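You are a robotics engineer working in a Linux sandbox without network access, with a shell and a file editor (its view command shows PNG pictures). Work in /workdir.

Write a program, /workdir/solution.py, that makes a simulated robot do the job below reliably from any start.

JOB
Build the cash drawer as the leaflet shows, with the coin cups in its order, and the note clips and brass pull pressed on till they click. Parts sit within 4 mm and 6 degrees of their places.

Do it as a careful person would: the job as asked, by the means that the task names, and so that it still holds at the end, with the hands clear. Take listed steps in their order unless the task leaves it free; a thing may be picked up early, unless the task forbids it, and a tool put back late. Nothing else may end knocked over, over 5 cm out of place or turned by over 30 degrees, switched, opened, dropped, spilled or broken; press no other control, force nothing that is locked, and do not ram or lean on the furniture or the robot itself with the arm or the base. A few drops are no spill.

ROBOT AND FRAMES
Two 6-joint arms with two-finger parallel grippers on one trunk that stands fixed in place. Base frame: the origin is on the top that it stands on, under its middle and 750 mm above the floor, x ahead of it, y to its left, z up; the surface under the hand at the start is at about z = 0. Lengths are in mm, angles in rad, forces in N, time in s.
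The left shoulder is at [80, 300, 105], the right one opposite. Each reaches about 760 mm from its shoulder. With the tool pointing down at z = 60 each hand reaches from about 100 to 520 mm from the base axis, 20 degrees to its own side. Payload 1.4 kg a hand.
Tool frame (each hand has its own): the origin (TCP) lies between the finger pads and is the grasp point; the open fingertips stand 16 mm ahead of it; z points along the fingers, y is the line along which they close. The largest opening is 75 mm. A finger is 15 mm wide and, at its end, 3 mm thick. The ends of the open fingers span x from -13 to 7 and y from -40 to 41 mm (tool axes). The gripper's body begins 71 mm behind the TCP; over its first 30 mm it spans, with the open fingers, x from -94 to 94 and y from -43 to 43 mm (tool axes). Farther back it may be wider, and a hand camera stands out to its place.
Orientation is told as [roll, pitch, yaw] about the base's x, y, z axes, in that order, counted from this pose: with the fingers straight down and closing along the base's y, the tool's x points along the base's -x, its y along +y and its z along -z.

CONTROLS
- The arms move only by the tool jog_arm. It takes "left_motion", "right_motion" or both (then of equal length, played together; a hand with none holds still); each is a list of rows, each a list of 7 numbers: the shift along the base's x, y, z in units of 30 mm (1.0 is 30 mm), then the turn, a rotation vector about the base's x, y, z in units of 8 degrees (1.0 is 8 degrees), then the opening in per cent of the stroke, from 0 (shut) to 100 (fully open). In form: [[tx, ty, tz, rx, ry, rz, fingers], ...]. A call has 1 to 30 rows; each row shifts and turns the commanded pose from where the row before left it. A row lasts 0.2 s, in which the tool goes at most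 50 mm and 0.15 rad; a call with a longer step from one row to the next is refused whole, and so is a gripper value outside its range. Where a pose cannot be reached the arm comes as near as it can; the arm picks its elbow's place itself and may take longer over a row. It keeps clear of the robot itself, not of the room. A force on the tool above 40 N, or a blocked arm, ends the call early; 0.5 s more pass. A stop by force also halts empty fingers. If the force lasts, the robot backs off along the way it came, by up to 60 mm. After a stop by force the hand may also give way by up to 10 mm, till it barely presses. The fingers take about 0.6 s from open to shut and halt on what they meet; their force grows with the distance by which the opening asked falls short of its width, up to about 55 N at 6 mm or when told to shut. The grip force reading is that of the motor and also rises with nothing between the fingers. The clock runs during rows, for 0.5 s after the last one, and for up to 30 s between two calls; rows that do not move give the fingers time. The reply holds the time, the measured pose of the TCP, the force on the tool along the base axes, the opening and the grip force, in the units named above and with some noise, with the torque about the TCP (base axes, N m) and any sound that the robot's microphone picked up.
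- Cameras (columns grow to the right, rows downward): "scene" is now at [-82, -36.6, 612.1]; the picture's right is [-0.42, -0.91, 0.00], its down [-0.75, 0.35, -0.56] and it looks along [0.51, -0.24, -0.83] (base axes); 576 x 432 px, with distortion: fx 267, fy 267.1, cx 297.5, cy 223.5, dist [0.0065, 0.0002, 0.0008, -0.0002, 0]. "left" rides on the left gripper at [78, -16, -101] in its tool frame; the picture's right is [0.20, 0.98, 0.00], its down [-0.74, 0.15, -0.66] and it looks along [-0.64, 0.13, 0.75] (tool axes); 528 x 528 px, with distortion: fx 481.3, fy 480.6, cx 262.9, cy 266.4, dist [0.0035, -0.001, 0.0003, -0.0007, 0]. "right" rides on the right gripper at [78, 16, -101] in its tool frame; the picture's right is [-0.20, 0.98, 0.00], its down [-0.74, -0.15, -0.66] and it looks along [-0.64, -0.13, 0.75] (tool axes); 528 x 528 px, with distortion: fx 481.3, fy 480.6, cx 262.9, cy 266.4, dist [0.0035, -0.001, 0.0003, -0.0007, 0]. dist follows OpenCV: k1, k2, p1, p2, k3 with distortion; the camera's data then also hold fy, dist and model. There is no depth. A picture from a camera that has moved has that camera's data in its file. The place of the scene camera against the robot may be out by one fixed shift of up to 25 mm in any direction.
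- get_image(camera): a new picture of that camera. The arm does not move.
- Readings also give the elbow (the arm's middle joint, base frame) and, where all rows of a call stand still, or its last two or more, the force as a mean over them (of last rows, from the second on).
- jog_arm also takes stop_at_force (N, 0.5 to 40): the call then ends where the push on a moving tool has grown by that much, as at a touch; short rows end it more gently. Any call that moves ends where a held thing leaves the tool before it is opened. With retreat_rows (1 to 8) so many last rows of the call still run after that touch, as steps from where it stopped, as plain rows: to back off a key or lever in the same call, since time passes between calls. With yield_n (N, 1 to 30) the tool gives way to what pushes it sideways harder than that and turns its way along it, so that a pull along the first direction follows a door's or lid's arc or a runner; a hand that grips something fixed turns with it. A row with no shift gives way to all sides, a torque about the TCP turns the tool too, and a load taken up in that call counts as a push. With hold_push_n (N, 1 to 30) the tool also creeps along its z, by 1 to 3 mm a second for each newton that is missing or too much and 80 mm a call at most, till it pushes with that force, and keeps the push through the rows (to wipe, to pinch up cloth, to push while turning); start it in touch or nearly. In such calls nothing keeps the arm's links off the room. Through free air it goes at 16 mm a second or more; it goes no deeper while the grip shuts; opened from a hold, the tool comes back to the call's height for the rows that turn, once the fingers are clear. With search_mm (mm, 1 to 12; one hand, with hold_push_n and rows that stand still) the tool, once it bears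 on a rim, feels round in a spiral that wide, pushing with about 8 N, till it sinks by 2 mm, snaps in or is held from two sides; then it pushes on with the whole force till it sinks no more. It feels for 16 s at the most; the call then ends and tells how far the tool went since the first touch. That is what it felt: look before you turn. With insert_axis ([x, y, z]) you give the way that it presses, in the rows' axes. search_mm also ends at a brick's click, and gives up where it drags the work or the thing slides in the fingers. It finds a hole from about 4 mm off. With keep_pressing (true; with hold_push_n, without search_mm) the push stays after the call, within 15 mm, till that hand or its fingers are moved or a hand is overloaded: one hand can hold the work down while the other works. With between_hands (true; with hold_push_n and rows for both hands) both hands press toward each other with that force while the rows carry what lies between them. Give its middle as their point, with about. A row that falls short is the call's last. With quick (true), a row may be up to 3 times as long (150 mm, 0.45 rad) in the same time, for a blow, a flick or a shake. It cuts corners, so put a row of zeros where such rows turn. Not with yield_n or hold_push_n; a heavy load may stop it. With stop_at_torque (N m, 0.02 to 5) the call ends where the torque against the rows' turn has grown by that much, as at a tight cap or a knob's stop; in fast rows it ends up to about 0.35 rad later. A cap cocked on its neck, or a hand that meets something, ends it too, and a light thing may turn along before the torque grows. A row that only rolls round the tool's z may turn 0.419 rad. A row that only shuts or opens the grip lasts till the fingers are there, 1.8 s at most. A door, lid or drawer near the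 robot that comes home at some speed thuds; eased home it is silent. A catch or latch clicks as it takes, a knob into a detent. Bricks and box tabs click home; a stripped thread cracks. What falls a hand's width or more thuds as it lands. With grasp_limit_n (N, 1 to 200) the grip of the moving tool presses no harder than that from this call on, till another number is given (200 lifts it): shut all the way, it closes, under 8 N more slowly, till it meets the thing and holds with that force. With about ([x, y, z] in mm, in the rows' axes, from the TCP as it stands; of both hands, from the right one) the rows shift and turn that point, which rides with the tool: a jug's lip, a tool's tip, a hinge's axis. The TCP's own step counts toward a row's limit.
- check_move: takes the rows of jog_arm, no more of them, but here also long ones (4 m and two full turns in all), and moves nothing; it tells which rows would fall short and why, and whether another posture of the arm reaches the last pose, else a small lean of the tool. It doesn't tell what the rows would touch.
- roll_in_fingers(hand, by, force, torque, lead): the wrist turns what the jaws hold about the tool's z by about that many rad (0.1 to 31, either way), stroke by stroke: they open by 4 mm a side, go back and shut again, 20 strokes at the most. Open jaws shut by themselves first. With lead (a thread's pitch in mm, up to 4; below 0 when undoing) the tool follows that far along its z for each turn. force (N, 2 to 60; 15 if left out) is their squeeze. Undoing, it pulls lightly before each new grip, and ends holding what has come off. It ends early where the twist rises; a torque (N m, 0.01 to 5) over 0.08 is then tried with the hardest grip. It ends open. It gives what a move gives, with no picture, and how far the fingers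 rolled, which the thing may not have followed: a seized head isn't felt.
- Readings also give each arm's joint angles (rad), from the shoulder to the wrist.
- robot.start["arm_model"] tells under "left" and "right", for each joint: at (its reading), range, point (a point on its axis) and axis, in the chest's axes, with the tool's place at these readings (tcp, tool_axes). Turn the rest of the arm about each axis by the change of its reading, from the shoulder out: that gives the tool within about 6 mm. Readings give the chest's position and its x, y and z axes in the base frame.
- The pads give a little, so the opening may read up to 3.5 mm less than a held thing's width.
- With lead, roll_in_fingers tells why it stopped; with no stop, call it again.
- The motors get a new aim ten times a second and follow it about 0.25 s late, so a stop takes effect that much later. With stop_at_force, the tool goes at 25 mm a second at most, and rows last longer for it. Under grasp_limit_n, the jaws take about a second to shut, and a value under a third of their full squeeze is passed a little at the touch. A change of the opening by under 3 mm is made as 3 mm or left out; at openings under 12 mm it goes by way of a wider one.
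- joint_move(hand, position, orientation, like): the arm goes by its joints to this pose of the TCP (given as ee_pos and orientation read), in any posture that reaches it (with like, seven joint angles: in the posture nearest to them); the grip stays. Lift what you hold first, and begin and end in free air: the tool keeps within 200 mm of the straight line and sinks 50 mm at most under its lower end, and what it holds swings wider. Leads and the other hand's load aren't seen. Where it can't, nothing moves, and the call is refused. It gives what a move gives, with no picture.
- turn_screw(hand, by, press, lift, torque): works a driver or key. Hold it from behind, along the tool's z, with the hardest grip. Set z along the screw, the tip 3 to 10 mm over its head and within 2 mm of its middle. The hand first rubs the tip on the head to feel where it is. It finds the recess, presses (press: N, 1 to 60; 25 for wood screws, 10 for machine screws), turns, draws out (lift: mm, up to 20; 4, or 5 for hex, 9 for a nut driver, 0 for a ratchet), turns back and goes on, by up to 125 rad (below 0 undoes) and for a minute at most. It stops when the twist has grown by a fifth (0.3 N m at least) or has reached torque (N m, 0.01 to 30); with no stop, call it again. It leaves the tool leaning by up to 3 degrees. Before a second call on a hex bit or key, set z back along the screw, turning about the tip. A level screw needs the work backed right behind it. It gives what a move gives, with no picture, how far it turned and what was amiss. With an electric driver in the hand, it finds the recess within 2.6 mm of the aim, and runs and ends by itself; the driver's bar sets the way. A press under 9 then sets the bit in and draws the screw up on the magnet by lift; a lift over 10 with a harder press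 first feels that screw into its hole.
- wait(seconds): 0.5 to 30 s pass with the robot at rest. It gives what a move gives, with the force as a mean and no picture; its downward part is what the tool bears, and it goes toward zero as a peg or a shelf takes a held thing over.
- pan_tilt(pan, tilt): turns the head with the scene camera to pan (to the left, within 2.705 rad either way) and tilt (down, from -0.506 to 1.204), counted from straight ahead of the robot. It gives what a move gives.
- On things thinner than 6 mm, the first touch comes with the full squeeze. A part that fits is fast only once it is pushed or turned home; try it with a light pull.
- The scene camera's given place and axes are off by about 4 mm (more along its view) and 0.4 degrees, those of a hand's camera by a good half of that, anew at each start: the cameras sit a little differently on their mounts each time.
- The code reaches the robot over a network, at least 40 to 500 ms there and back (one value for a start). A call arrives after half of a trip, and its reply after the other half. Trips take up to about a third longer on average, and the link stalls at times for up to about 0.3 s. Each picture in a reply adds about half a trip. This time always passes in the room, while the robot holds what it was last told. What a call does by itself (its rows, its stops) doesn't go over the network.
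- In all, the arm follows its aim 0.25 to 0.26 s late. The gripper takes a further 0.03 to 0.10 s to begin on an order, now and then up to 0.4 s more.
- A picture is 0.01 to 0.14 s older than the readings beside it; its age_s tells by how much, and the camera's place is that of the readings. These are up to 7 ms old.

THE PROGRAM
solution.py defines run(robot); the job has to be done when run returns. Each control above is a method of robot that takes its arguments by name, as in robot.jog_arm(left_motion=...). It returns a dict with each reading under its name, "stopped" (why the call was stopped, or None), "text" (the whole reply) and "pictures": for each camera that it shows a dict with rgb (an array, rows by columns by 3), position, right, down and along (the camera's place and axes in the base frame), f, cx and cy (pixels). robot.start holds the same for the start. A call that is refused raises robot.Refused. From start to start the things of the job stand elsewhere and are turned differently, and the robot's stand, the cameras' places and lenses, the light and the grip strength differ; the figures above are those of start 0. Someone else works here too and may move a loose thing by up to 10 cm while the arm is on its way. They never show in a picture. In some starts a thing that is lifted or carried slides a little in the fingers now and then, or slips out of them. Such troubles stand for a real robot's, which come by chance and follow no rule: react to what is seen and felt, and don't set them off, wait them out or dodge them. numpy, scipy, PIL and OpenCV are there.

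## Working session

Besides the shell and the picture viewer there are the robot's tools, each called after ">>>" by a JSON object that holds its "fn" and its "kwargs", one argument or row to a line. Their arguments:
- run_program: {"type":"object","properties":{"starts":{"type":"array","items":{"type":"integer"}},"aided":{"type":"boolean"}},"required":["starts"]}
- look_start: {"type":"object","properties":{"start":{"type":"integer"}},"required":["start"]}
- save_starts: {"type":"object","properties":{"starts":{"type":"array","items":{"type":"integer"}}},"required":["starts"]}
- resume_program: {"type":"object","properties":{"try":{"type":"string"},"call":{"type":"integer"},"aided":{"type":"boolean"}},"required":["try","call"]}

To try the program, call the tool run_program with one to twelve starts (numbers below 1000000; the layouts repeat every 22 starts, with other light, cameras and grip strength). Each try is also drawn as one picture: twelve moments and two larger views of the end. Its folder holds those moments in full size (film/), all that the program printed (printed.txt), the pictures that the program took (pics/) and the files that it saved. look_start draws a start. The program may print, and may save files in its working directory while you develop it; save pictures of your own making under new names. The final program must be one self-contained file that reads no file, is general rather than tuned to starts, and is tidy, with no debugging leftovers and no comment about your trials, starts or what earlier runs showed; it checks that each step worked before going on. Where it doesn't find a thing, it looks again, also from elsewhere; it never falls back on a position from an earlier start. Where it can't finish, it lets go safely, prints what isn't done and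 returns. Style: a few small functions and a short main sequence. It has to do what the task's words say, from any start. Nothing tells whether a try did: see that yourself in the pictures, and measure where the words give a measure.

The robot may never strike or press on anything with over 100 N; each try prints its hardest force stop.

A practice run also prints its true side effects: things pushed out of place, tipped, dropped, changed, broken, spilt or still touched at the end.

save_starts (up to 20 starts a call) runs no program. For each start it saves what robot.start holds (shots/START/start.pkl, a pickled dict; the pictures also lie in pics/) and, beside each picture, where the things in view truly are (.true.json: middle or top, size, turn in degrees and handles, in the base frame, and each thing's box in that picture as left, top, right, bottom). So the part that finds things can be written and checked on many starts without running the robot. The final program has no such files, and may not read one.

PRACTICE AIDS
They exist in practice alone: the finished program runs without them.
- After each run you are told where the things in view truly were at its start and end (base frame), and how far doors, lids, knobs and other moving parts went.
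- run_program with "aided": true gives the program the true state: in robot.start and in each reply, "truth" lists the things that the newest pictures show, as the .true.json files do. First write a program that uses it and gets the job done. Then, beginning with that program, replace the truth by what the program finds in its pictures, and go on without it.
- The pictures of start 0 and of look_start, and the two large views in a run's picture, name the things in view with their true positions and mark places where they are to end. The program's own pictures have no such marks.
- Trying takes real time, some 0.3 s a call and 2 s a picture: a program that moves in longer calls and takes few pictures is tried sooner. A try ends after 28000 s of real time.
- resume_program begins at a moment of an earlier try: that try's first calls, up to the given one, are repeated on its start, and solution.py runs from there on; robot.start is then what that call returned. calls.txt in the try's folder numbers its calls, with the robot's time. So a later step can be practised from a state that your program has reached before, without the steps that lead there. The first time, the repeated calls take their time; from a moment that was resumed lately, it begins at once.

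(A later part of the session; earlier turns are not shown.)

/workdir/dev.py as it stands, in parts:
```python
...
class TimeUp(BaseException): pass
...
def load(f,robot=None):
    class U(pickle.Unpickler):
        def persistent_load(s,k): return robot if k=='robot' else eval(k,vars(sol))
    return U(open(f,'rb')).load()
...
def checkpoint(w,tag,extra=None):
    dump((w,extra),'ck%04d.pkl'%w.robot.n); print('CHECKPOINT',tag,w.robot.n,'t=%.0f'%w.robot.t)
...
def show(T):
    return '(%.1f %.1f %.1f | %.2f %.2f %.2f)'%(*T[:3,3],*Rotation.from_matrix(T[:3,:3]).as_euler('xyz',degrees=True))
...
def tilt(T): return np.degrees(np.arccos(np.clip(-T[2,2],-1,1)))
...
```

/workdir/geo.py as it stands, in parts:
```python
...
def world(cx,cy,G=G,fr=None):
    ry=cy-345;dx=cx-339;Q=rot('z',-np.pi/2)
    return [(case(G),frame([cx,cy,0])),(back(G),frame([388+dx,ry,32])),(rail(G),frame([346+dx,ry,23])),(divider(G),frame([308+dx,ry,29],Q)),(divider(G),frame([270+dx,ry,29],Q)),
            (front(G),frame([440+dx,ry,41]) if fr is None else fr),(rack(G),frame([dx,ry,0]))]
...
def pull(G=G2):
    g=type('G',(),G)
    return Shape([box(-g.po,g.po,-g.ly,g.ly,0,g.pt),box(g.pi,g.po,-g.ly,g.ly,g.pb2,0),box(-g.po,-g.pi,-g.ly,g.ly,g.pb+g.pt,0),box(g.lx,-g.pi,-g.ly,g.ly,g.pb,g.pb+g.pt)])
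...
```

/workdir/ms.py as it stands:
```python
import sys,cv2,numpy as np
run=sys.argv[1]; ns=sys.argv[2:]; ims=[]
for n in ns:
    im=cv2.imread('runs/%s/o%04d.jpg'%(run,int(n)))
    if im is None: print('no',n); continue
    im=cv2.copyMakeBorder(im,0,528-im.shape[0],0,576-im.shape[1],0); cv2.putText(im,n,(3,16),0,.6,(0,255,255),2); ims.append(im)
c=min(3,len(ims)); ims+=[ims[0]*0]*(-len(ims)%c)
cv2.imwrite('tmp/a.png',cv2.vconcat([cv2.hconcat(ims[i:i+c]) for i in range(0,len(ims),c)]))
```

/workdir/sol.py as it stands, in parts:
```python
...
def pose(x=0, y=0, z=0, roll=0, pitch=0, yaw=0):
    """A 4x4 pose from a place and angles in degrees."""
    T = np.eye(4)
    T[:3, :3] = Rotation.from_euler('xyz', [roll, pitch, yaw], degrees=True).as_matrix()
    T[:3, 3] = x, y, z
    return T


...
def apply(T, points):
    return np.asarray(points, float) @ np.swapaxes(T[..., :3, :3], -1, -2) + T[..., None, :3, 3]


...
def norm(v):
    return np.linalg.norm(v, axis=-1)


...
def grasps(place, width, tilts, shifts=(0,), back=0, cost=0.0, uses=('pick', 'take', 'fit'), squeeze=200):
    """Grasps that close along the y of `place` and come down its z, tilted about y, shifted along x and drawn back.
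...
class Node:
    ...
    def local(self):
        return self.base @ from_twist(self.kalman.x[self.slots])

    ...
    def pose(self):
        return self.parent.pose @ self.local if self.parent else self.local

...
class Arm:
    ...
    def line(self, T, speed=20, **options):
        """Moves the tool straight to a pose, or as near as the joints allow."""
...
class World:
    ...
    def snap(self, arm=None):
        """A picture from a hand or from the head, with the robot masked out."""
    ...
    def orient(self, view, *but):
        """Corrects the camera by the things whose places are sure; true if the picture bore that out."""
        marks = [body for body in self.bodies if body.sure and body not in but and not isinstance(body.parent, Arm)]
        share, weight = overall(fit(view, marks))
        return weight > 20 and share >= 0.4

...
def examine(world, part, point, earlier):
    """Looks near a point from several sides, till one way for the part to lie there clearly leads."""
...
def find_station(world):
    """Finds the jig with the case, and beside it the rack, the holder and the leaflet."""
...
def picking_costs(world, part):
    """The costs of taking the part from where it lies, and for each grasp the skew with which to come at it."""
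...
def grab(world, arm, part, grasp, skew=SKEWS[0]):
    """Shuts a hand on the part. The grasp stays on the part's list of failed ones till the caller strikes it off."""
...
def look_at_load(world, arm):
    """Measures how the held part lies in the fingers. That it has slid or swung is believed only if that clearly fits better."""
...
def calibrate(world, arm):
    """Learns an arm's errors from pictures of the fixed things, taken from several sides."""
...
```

View /workdir/tmp/a.png

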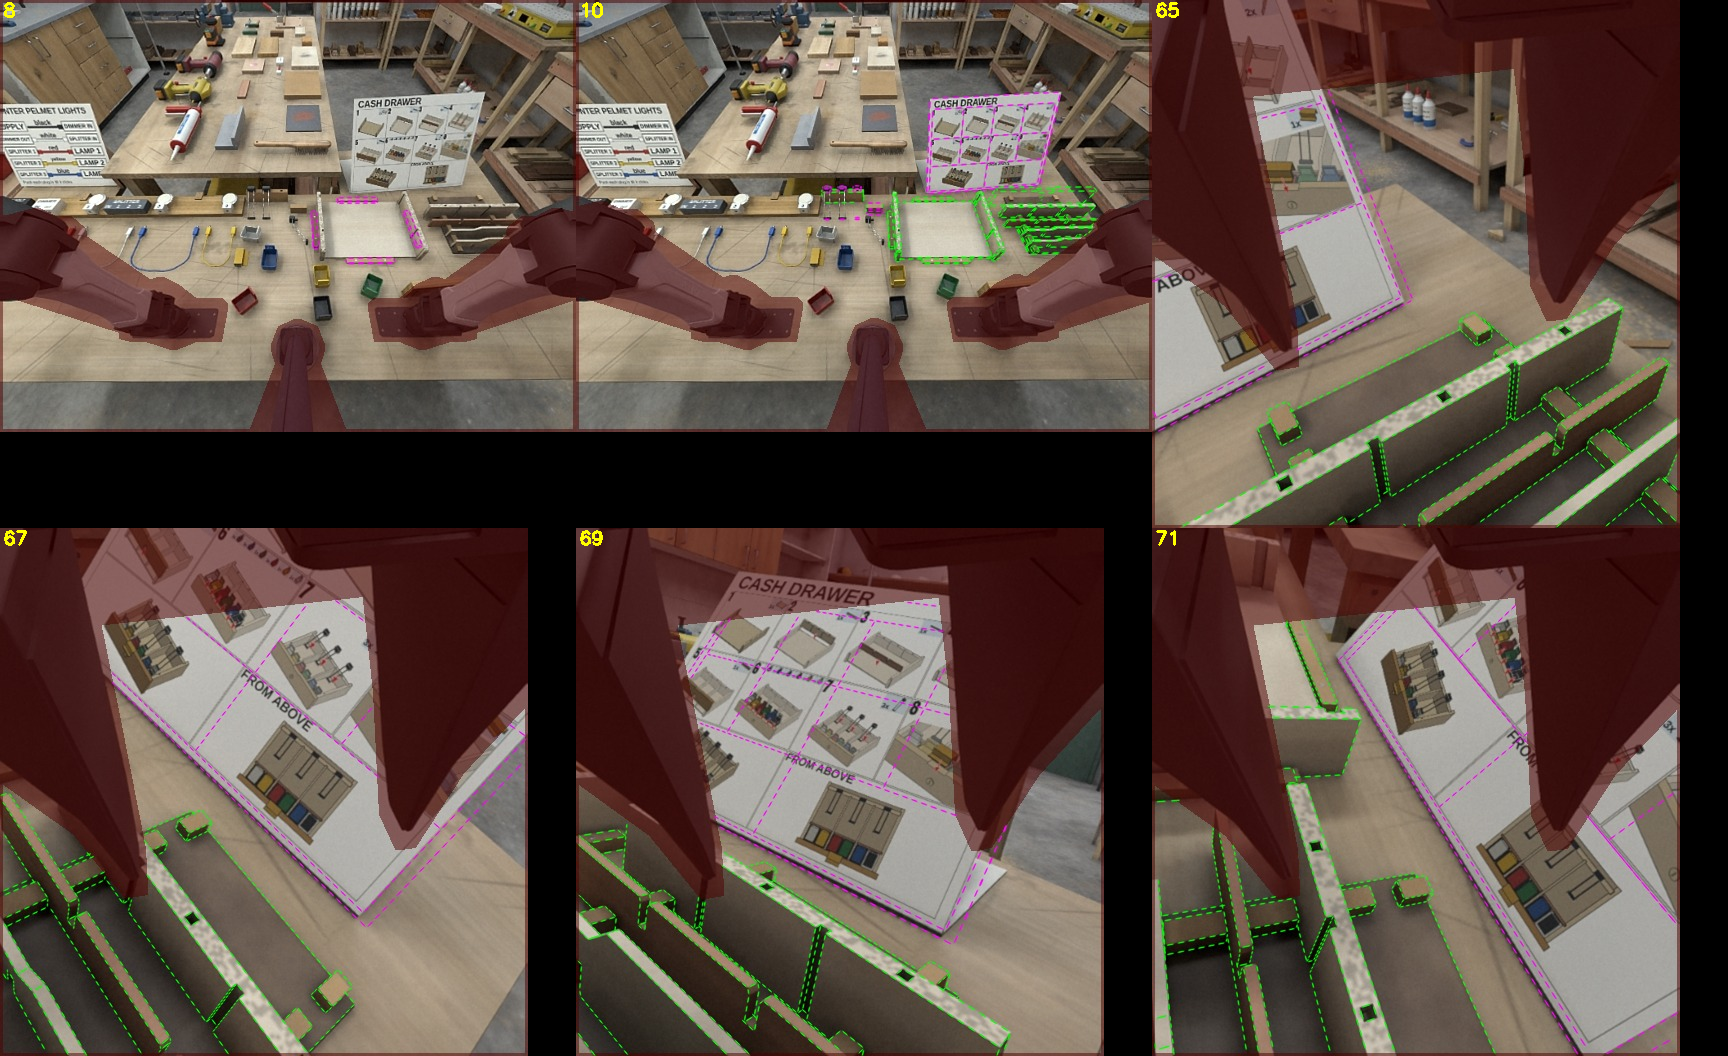

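```bash
cd /workdir; for r in runs/*_start1 runs/*_start23 runs/*_start45; do echo == $r; grep -v 'fit ' $r/log.txt | awk '/find oak/,/FOUND oak/' | head -24; done 2>/dev/null | cut -c1-150 | tail -90
```

```text
== runs/002_start1
== runs/006_start1
== runs/025_start1
== runs/026_start1
== runs/030_start1
== runs/041_start1
find oak front [69]
 examine [ 439.76 -559.42   40.99] [69]
  weigh 71 0.30/93 score -54 rival -57 (429.4 -559.3 39.3 | 2.39 5.72 1.26) 
  weigh 73 0.38/105 score -65 rival -68 (445.6 -561.5 44.1 | -2.19 1.45 4.78) 
 examine [ 419.18 -775.88   15.  ] [77]
  weigh 79 0.45/21 score -1 rival -3 (441.8 -559.2 54.1 | -2.49 0.95 4.60) 
  weigh 81 0.32/35 score -12 rival -17 (439.8 -558.8 43.5 | 0.62 0.28 -4.21) 
 examine [ 484.53 -774.94   15.  ] [81]
  weigh 83 0.23/30 score -74 rival -95 (439.1 -553.5 33.2 | 4.18 -1.21 2.98) 
  weigh 85 0.62/105 score 80 rival 79 (505.0 -855.7 8.7 | 168.77 86.86 -101.05) 
 examine [ 518.72 -123.43   15.  ] [85]
  weigh 87 0.00/0 score 6 rival 6 (439.8 -559.4 41.0 | 0.64 -0.02 -0.21) 
  weigh 89 0.00/0 score 6 rival 5 (439.8 -559.4 41.0 | 0.64 -0.02 -0.21) 
  weigh 98 0.40/14 score 12 rival 11 (45.2 -578.6 11.8 | -103.49 88.15 167.61) 
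  weigh 104 0.80/118 score 107 rival 105 (140.4 -428.1 37.0 | -0.10 -0.72 -175.57) 
 examine [ 140.35 -428.07   36.98] [104]
FOLLOW FAILED from [-1.75 -0.    1.55  1.1   1.57 -1.49] to [ 1.2   0.84  0.48  1.24  1.21 -1.02] at [ 1.2   0.88  0.38  1.28  1.2  -1.02] cmd [ 1.2  
TRAVEL FAILED the left arm was held back [108] left [ 1.2   0.88  0.38  1.28  1.2  -1.02] (248.0 -224.5 184.6 | 158.58 30.66 38.91) -> [ 1.2   0.84  0
  weigh 113 0.84/79 score 55 rival 54 (136.9 -439.8 33.1 | -0.34 4.74 4.89) 
 examine [ 136.87 -439.84   33.13] [113]
  weigh 118 0.80/74 score 97 rival 95 (139.9 -438.1 35.5 | 0.32 -0.61 -175.14) 
  weigh 120 0.77/37 score 49 rival 49 (140.0 -438.4 36.0 | -0.23 0.42 4.87) 
  weigh 122 0.79/54 score 62 rival 59 (140.8 -440.1 34.3 | 0.33 0.23 -175.19) 
  weigh 124 0.77/71 score 94 rival 93 (140.5 -439.3 35.2 | 0.24 -0.52 -175.11) 
== runs/045_start1
find oak front [60]
 examine [ 441.87 -560.45   40.99] [60]
 examine [ 450 -640   15] [68]
 examine [ 450 -480   15] [76]
  board 3 views 0.68/215 score 30 (548.4 -452.4 23.7 | 1.02 -73.86 -175.88)
  board 4 views 0.61/254 score 41 (548.7 -456.4 22.9 | -2.22 78.10 2.71)
  board 4 views 0.67/263 score 55 (548.5 -451.9 23.6 | -1.35 73.77 3.78)
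  board 5 views 0.77/144 score 41 (550.0 -456.0 24.2 | -0.24 43.47 4.94)
  board 5 views 0.65/327 score 63 (547.7 -445.6 23.8 | -1.48 73.55 3.55)
 examine [ 330 -640   15] [88]
 examine [ 330 -480   15] [97]
 examine [ 450 -320   15] [105]
  board 3 views 0.77/129 score 30 (540.2 -348.2 20.3 | -0.60 54.12 4.30)
FOUND oak front [111] (540.2 -348.2 20.3 | -0.60 54.12 4.30)
== runs/035_start23
find oak front [61]
 examine [ 404.68 -571.38   40.  ] [61]
  weigh 63 0.69/27 score 12 rival 12 (-42.7 -834.7 12.3 | -27.10 -89.32 -74.75) 
  weigh 65 0.31/5 score 8 rival 8 (124.8 -618.5 41.2 | -0.18 0.07 -38.29) 
  weigh 67 0.73/23 score 19 rival 17 (310.0 -961.5 15.1 | -86.09 -86.65 81.99) 
  weigh 69 0.51/42 score -120 rival -141 (389.6 -566.3 25.0 | 9.39 3.47 14.05) 
 examine [ 412.38 -778.81   15.  ] [73]
  weigh 75 0.52/33 score -14 rival -16 (405.6 -579.8 58.2 | -6.71 -2.38 1.34) 
  weigh 77 0.43/49 score -20 rival -22 (403.3 -571.2 41.5 | -2.69 -2.72 -7.32) 
 examine [ 510.7  -122.92   15.  ] [77]
  weigh 79 0.00/0 score -6 rival -6 (404.7 -571.4 40.0 | -0.48 -3.64 -0.86) 
  weigh 81 0.55/57 score 11 rival 0 (554.2 -58.1 15.2 | 109.95 -86.39 57.05) 
 examine [ 140.65 -296.7    15.  ] [81]
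  weigh 86 0.79/57 score 89 rival 87 (138.0 -438.4 35.2 | 0.24 -0.44 -175.06) 
  weigh 88 0.77/48 score 58 rival 54 (141.0 -439.9 34.6 | 0.33 0.16 -175.43) 
  weigh 90 0.77/81 score 103 rival 103 (138.4 -439.1 34.6 | -0.37 0.26 4.75) 
  weigh 92 0.77/52 score 59 rival 57 (139.3 -439.4 33.8 | 0.34 0.52 -175.53) 
  weigh 94 0.81/69 score 96 rival 95 (139.2 -438.7 35.3 | 0.22 -0.36 -175.35) 
FOUND oak front [94] (139.1 -438.8 35.0 | 0.13 -0.14 -175.37)
== runs/*_start45
```

```bash
cd /workdir; grep -v 'fit ' runs/047_start68/log.txt | awk '/FITTED.*cup/{buf=""} {buf=buf"\n"$0} END{print buf}' | cut -c1-190 | sed -n 1,90p; grep -v 'fit ' runs/047_start68/log.txt | awk '/find note clip/,/FOUND note clip/' | head -20
```

```text
CHECKPOINT FITTED green cup 653 t=1526
LEG note clip  left grasp 22 w7 c0.0 tilt 15 skew 0 -> PASS home tilt 100 4s
   over [662] T(-1.1 6.9 0.3|22 t90) C(-50.4 -6.4)
 hold [665] width 6.7 (0.3 0.1 0.6 | 0.07 -0.13 0.32)
   [666] stops so far: 1, the hardest at 40 N / stopped in row 5 (left hand): the force on the tool passed its limit at 40 N (the readings are from after the stop); the commanded pose is now
FOLLOW FAILED from [0.86 0.3  1.87 0.76 1.78 0.87] to [0.86 0.27 1.79 0.87 1.78 0.87] at [0.85 0.25 1.8  0.79 1.81 0.87] cmd [0.85 0.25 1.8  0.79 1.81 0.87] (316.2 25.3 55.8 | -177.48 19.65 
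note clip: the left arm was stopped: stopped in row 5 (left hand): the force on the tool passed its limit at 40 N (the readings are from after the stop); the commanded pose is now the measur
RECOVER [666] [('left', 0.0, True), ('right', 75.0, False)]
   [667] stops so far: 1, the hardest at 40 N
FOLLOW FAILED from [0.85 0.25 1.8  0.79 1.81 0.87] to [0.85 0.25 1.8  0.79 1.81 0.87] at [0.85 0.25 1.8  0.79 1.81 0.87] cmd [0.85 0.25 1.8  0.79 1.81 0.87] (316.3 25.4 55.8 | -177.48 19.65 
   [668] stops so far: 1, the hardest at 40 N
   [669] stops so far: 1, the hardest at 40 N
   [670] stops so far: 1, the hardest at 40 N
   [671] stops so far: 1, the hardest at 40 N
locate note clip [671]
   [672] stops so far: 1, the hardest at 40 N
   [674] stops so far: 1, the hardest at 40 N
 NOT CONFIRMED note clip [675]
find note clip [675]
 examine [371.1   21.32  45.  ] [675]
   [676] stops so far: 1, the hardest at 40 N
  weigh 677 0.81/43 score 31 rival 10 (447.4 31.7 19.5 | 177.85 -40.76 1.40) 
   [678] stops so far: 1, the hardest at 40 N
  weigh 679 0.82/58 score 31 rival -7 (446.5 30.7 16.7 | 179.14 -39.97 0.22) 
FOUND note clip [679] (446.2 31.8 19.2 | 179.95 -39.42 -0.41)
LOCATED note clip [679] (446.2 31.8 19.2 | 179.95 -39.42 -0.41)
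   [680] stops so far: 1, the hardest at 40 N
   [681] stops so far: 1, the hardest at 40 N
   [682] stops so far: 1, the hardest at 40 N
note clip: no grasp gets at it
RECOVER [684] [('left', 75.0, False), ('right', 75.0, False)]
locate note clip [684]
   [685] stops so far: 1, the hardest at 40 N
   [686] stops so far: 1, the hardest at 40 N
LOCATED note clip [687] (446.1 31.8 19.6 | 179.97 -39.36 -0.47)
   [688] stops so far: 1, the hardest at 40 N
   [689] stops so far: 1, the hardest at 40 N
   [690] stops so far: 1, the hardest at 40 N
note clip: no grasp gets at it
RECOVER [692] [('left', 75.0, False), ('right', 75.0, False)]
locate note clip [692]
   [693] stops so far: 1, the hardest at 40 N
   [694] stops so far: 1, the hardest at 40 N
LOCATED note clip [695] (446.0 32.2 19.9 | 179.96 -39.40 -0.39)
   [696] stops so far: 1, the hardest at 40 N
   [697] stops so far: 1, the hardest at 40 N
   [698] stops so far: 1, the hardest at 40 N
note clip: no grasp gets at it
RECOVER [700] [('left', 75.0, False), ('right', 75.0, False)]
locate note clip [700]
   [701] stops so far: 1, the hardest at 40 N
   [702] stops so far: 1, the hardest at 40 N
LOCATED note clip [703] (446.0 32.3 20.0 | 179.94 -39.43 -0.33)
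   [704] stops so far: 1, the hardest at 40 N
   [705] stops so far: 1, the hardest at 40 N
   [706] stops so far: 1, the hardest at 40 N
note clip: no grasp gets at it
RECOVER [708] [('left', 75.0, False), ('right', 75.0, False)]
locate note clip [708]
   [709] stops so far: 1, the hardest at 40 N
   [710] stops so far: 1, the hardest at 40 N
LOCATED note clip [711] (446.0 32.4 20.1 | 179.93 -39.46 -0.29)
   [712] stops so far: 1, the hardest at 40 N
   [713] stops so far: 1, the hardest at 40 N
   [714] stops so far: 1, the hardest at 40 N
note clip: no grasp gets at it
RECOVER [716] [('left', 75.0, False), ('right', 75.0, False)]
locate note clip [716]
   [717] stops so far: 1, the hardest at 40 N
   [718] stops so far: 1, the hardest at 40 N
LOCATED note clip [719] (446.1 32.5 20.1 | 179.91 -39.48 -0.26)
   [720] stops so far: 1, the hardest at 40 N
   [721] stops so far: 1, the hardest at 40 N
   [722] stops so far: 1, the hardest at 40 N
note clip: no grasp gets at it
RECOVER [724] [('left', 75.0, False), ('right', 75.0, False)]
locate note clip [724]
   [725] stops so far: 1, the hardest at 40 N
   [726] stops so far: 1, the hardest at 40 N
LOCATED note clip [727] (446.1 32.5 20.1 | 179.91 -39.49 -0.25)
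   [728] stops so far: 1, the hardest at 40 N
   [729] stops so far: 1, the hardest at 40 N
   [730] stops so far: 1, the hardest at 40 N
note clip: no grasp gets at it
RECOVER [732] [('left', 75.0, False), ('right', 75.0, False)]
locate note clip [732]
   [733] stops so far: 1, the hardest at 40 N
   [734] stops so far: 1, the hardest at 40 N
LOCATED note clip [735] (446.0 32.5 20.1 | 179.91 -39.50 -0.24)
find note clip [100]
 examine [372.13 125.97  44.57] [100]
  weigh 102 0.79/27 score 16 rival 13 (392.8 12.3 10.4 | -90.92 -1.46 -39.60) 
  weigh 104 0.81/39 score 20 rival 5 (391.7 14.3 11.1 | -89.87 0.46 -40.33) 
FOUND note clip [104] (391.4 14.5 12.6 | -90.03 0.05 -40.29)
find note clip [675]
 examine [371.1   21.32  45.  ] [675]
   [676] stops so far: 1, the hardest at 40 N
  weigh 677 0.81/43 score 31 rival 10 (447.4 31.7 19.5 | 177.85 -40.76 1.40) 
   [678] stops so far: 1, the hardest at 40 N
  weigh 679 0.82/58 score 31 rival -7 (446.5 30.7 16.7 | 179.14 -39.97 0.22) 
FOUND note clip [679] (446.2 31.8 19.2 | 179.95 -39.42 -0.41)
```

>>> {"fn": "look_start", "kwargs": {
  "start": 2
}}

```text
time_s: 0.0
left_ee_pos: [397.9, 294.2, 114.5]
left_orientation: [-0.012, 0.012, 0.007]
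left_wrist_force: [0.8, -0.6, 0.4]
left_moment: [0.02, -0.01, 0.03]
left_grip_width: 75.0
left_finger_force: 0.0
left_joint angles: [0.009, 0.44, 0.0, 1.33, 1.384, 1.559, 0.016]
left_elbow: [193.0, 298.9, 344.0]
right_ee_pos: [398.5, -294.8, 122.0]
right_orientation: [0.012, 0.019, -0.005]
right_wrist_force: [0.6, 0.9, 0.0]
right_moment: [0.01, -0.03, -0.01]
right_grip_width: 75.0
right_finger_force: 0.1
right_joint angles: [0.009, 0.454, 0.0, 1.283, 1.424, 1.559, 0.014]
right_elbow: [196.0, -298.9, 341.9]
chest position: [-0.1, 0.1, 105.2]
chest axes: [[1.0, 0.0, 0.0], [0.0, 1.0, 0.0], [0.0, 0.0, 1.0]]
head pan, tilt: [-0.293, 1.161]
pictures: runs/048_start2/pics/000_scene.png, runs/048_start2/pics/000_right.png, runs/048_start2/pics/000_left.png
```

```bash
cd /workdir; python ms.py 047_start68 102 104 659 662 673 677; cat > x34.py <<'E'
from dev import *
import glob
ims=[]
for n in 102,104,659,662,673,677:
    w,a,pic=load('runs/047_start68/v%04d.pkl'%n); im=cv2.imdecode(pic['rgb'],1)[::-1,::-1,::-1]; ims.append(im)
cv2.imwrite('tmp/b.png',cv2.vconcat([cv2.hconcat(ims[:3]),cv2.hconcat(ims[3:])]))
E
ls runs/047_start68/v06[5-7]*; python x34.py
```

```text
no 659
runs/047_start68/v0653.pkl
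runs/047_start68/v0657.pkl
runs/047_start68/v0660.pkl
runs/047_start68/v0662.pkl
runs/047_start68/v0673.pkl
runs/047_start68/v0675.pkl
runs/047_start68/v0677.pkl
runs/047_start68/v0679.pkl[ WARN:0@0.013] global loadsave.cpp:275 findDecoder imread_('runs/047_start68/o0659.jpg'): can't open/read file: check file path/integrity
Traceback (most recent call last):
  File "/workdir/x34.py", line 5, in <module>
    w,a,pic=load('runs/047_start68/v%04d.pkl'%n); im=cv2.imdecode(pic['rgb'],1)[::-1,::-1,::-1]; ims.append(im)
            ~~~~^^^^^^^^^^^^^^^^^^^^^^^^^^^^^^^^
  File "/workdir/dev.py", line 41, in load
    return U(open(f,'rb')).load()
             ~~~~^^^^^^^^
FileNotFoundError: [Errno 2] No such file or directory: 'runs/047_start68/v0659.pkl'
```

View /workdir/tmp/b.png

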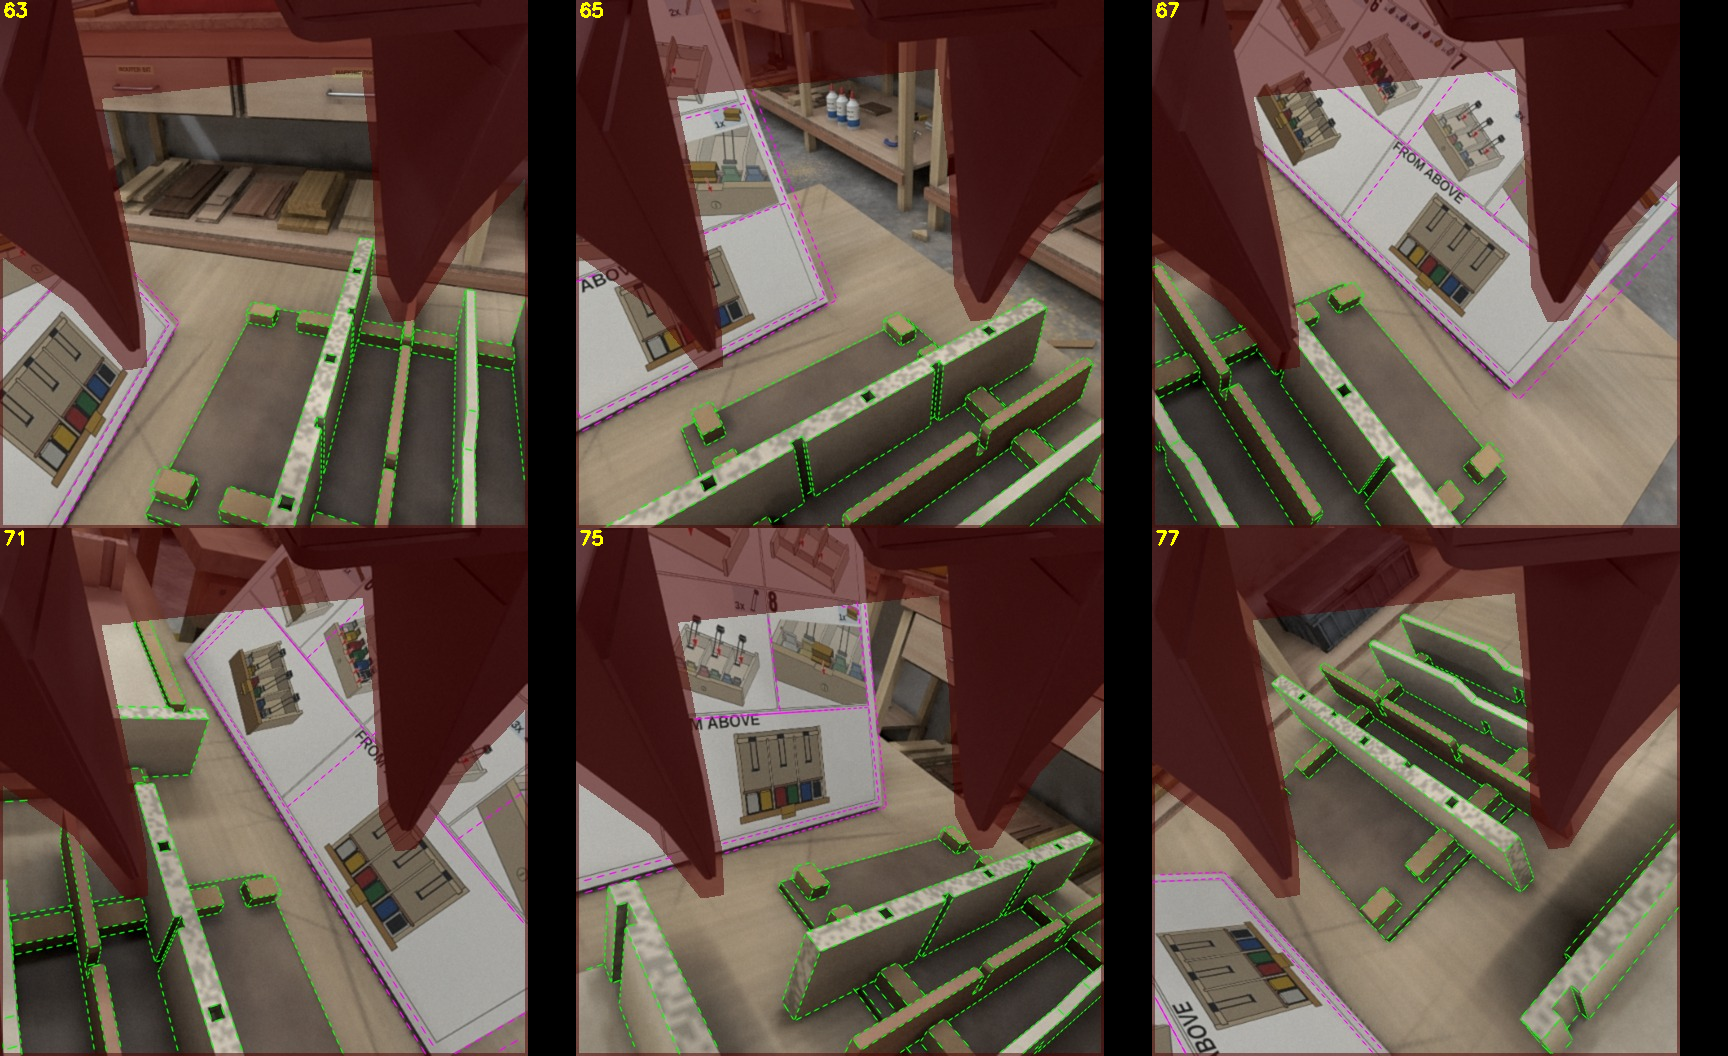

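```bash
cd /workdir; sed -i 's/659/660/' x34.py; python x34.py
```

```text
(no output)
```

View /workdir/tmp/b.png

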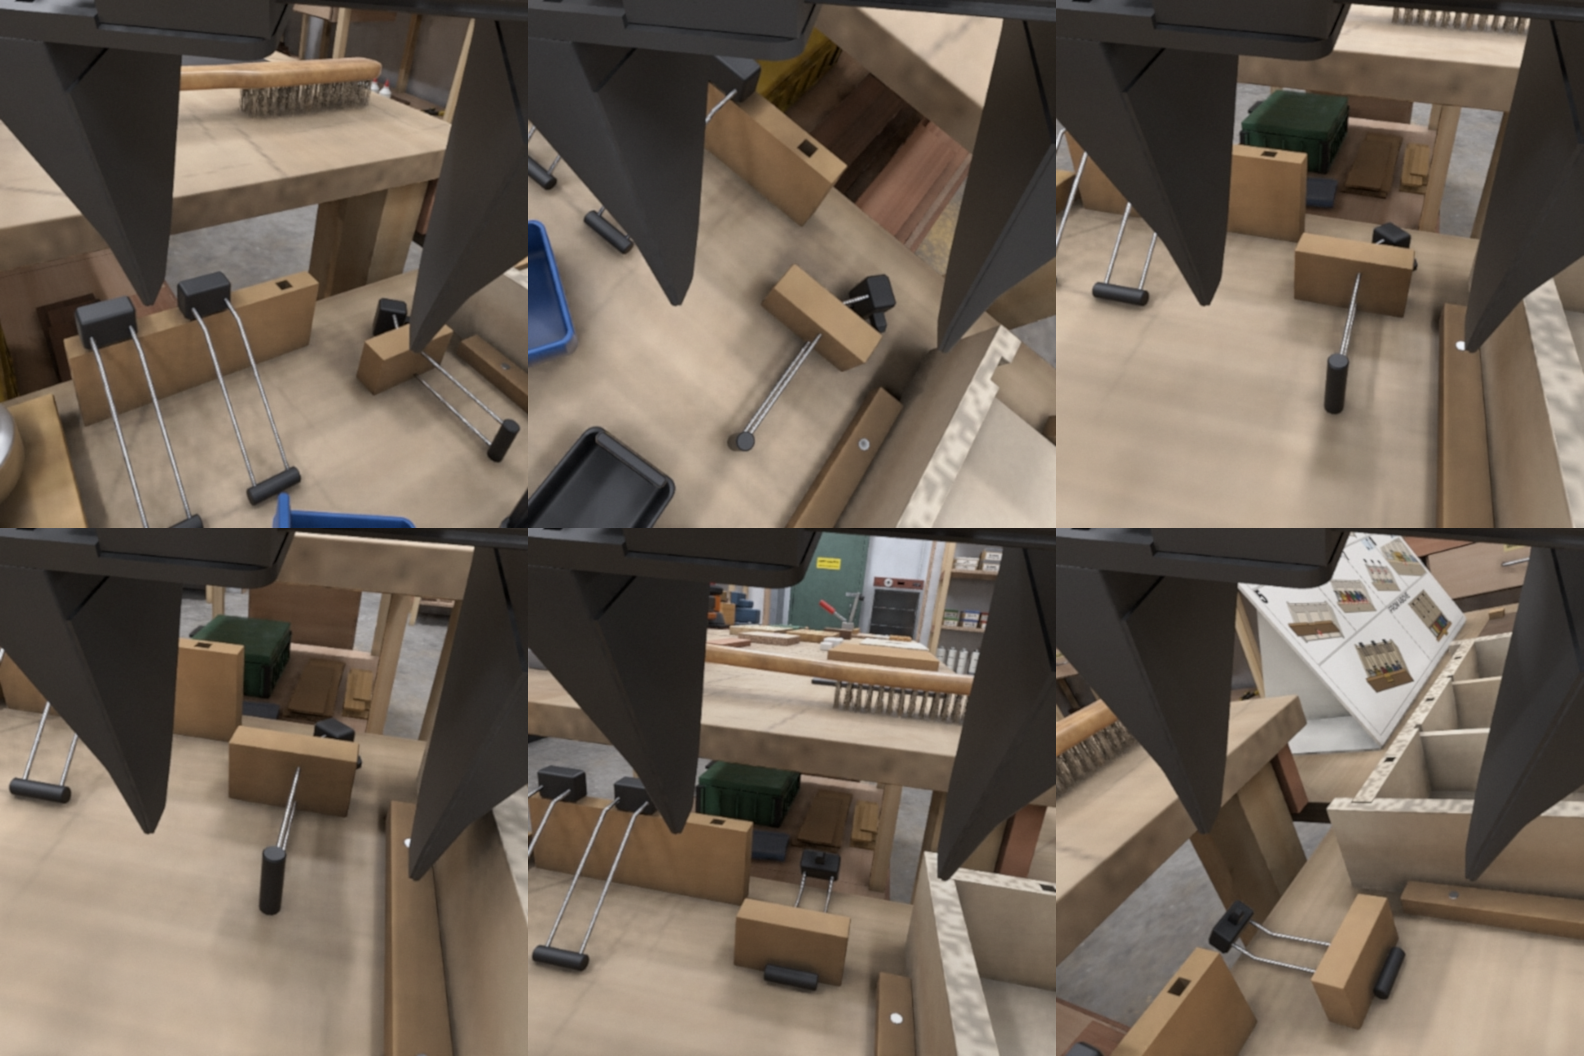

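```bash
cd /workdir; cat > hook.py <<'E'
START=int(os.getcwd().split('start')[1].split('_')[0]); V=START//22
def ready(world):
    for arm in world.arms: arm.line(pose(-60,0,110)@arm.pose,30,free=True)
    find_station(world)
    for arm in world.arms[::-1]: calibrate(world,arm)
    world.pull.known=False
    clip=world.clips[2]; clip.known=False; examine(world,clip,apply(world.holder.pose,[[-70,-118,15]])[0],[]); clip.sure=True
    print('CLIP',show(inv(world.holder.pose)@clip.pose))
    costs,sk=picking_costs(world,clip); k=costs[0].argmin(); g=CLIP.grasps[k]; arm=world.arms[0]
    print('GRASP',k,g.width,costs[0,k],tilt(clip.pose@g.pose),sk[0,k])
    grab(world,arm,clip,g,SKEWS[sk[0,k]]); checkpoint(world,'held')
    d=np.diff(apply(clip.pose,[[-21.1,0,7.3],[-81.7,0,-46.1]]),axis=0)[0]; d[2]=0; d/=norm(d); up=np.array([0,0,1.])
    T=arm.pose; bend=apply(clip.pose,[[-21.1,0,7.3]])[0]
    def go(X,v):
        arm.line(X,v); print('  AT',at(world),show(arm.pose),'rel',arm.pose[:3,3]-T[:3,3],'F',arm.force,arm.width)
    try:
        if V%4==0: go(pose(*12*d)@T,6); go(pose(*12*d+45*up)@T,10)
        if V%4==1: go(pose(*25*d+45*up)@T,10)
        if V%4==2: go(pose(*22*d)@T,6); go(pose(*22*d+45*up)@T,10)
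        if V%4==3: go(pose(*12*d)@T,6); go(pose(*12*d+50*up)@T,40)
        look_at_load(world,arm); print('RESULT',V%4,'held',show(clip.local@g.pose))
        go(pose(z=30)@arm.pose,10); look_at_load(world,arm); print('RESULT2',V%4,'held',show(clip.local@g.pose))
    except Trouble as e:
        print('RESULT',V%4,'failed',e); orient_=world.orient(world.snap(arm))
    raise TimeUp()
sol.get_ready=ready
E
cp hook.py clip_hook.py
```

```text
(no output)
```

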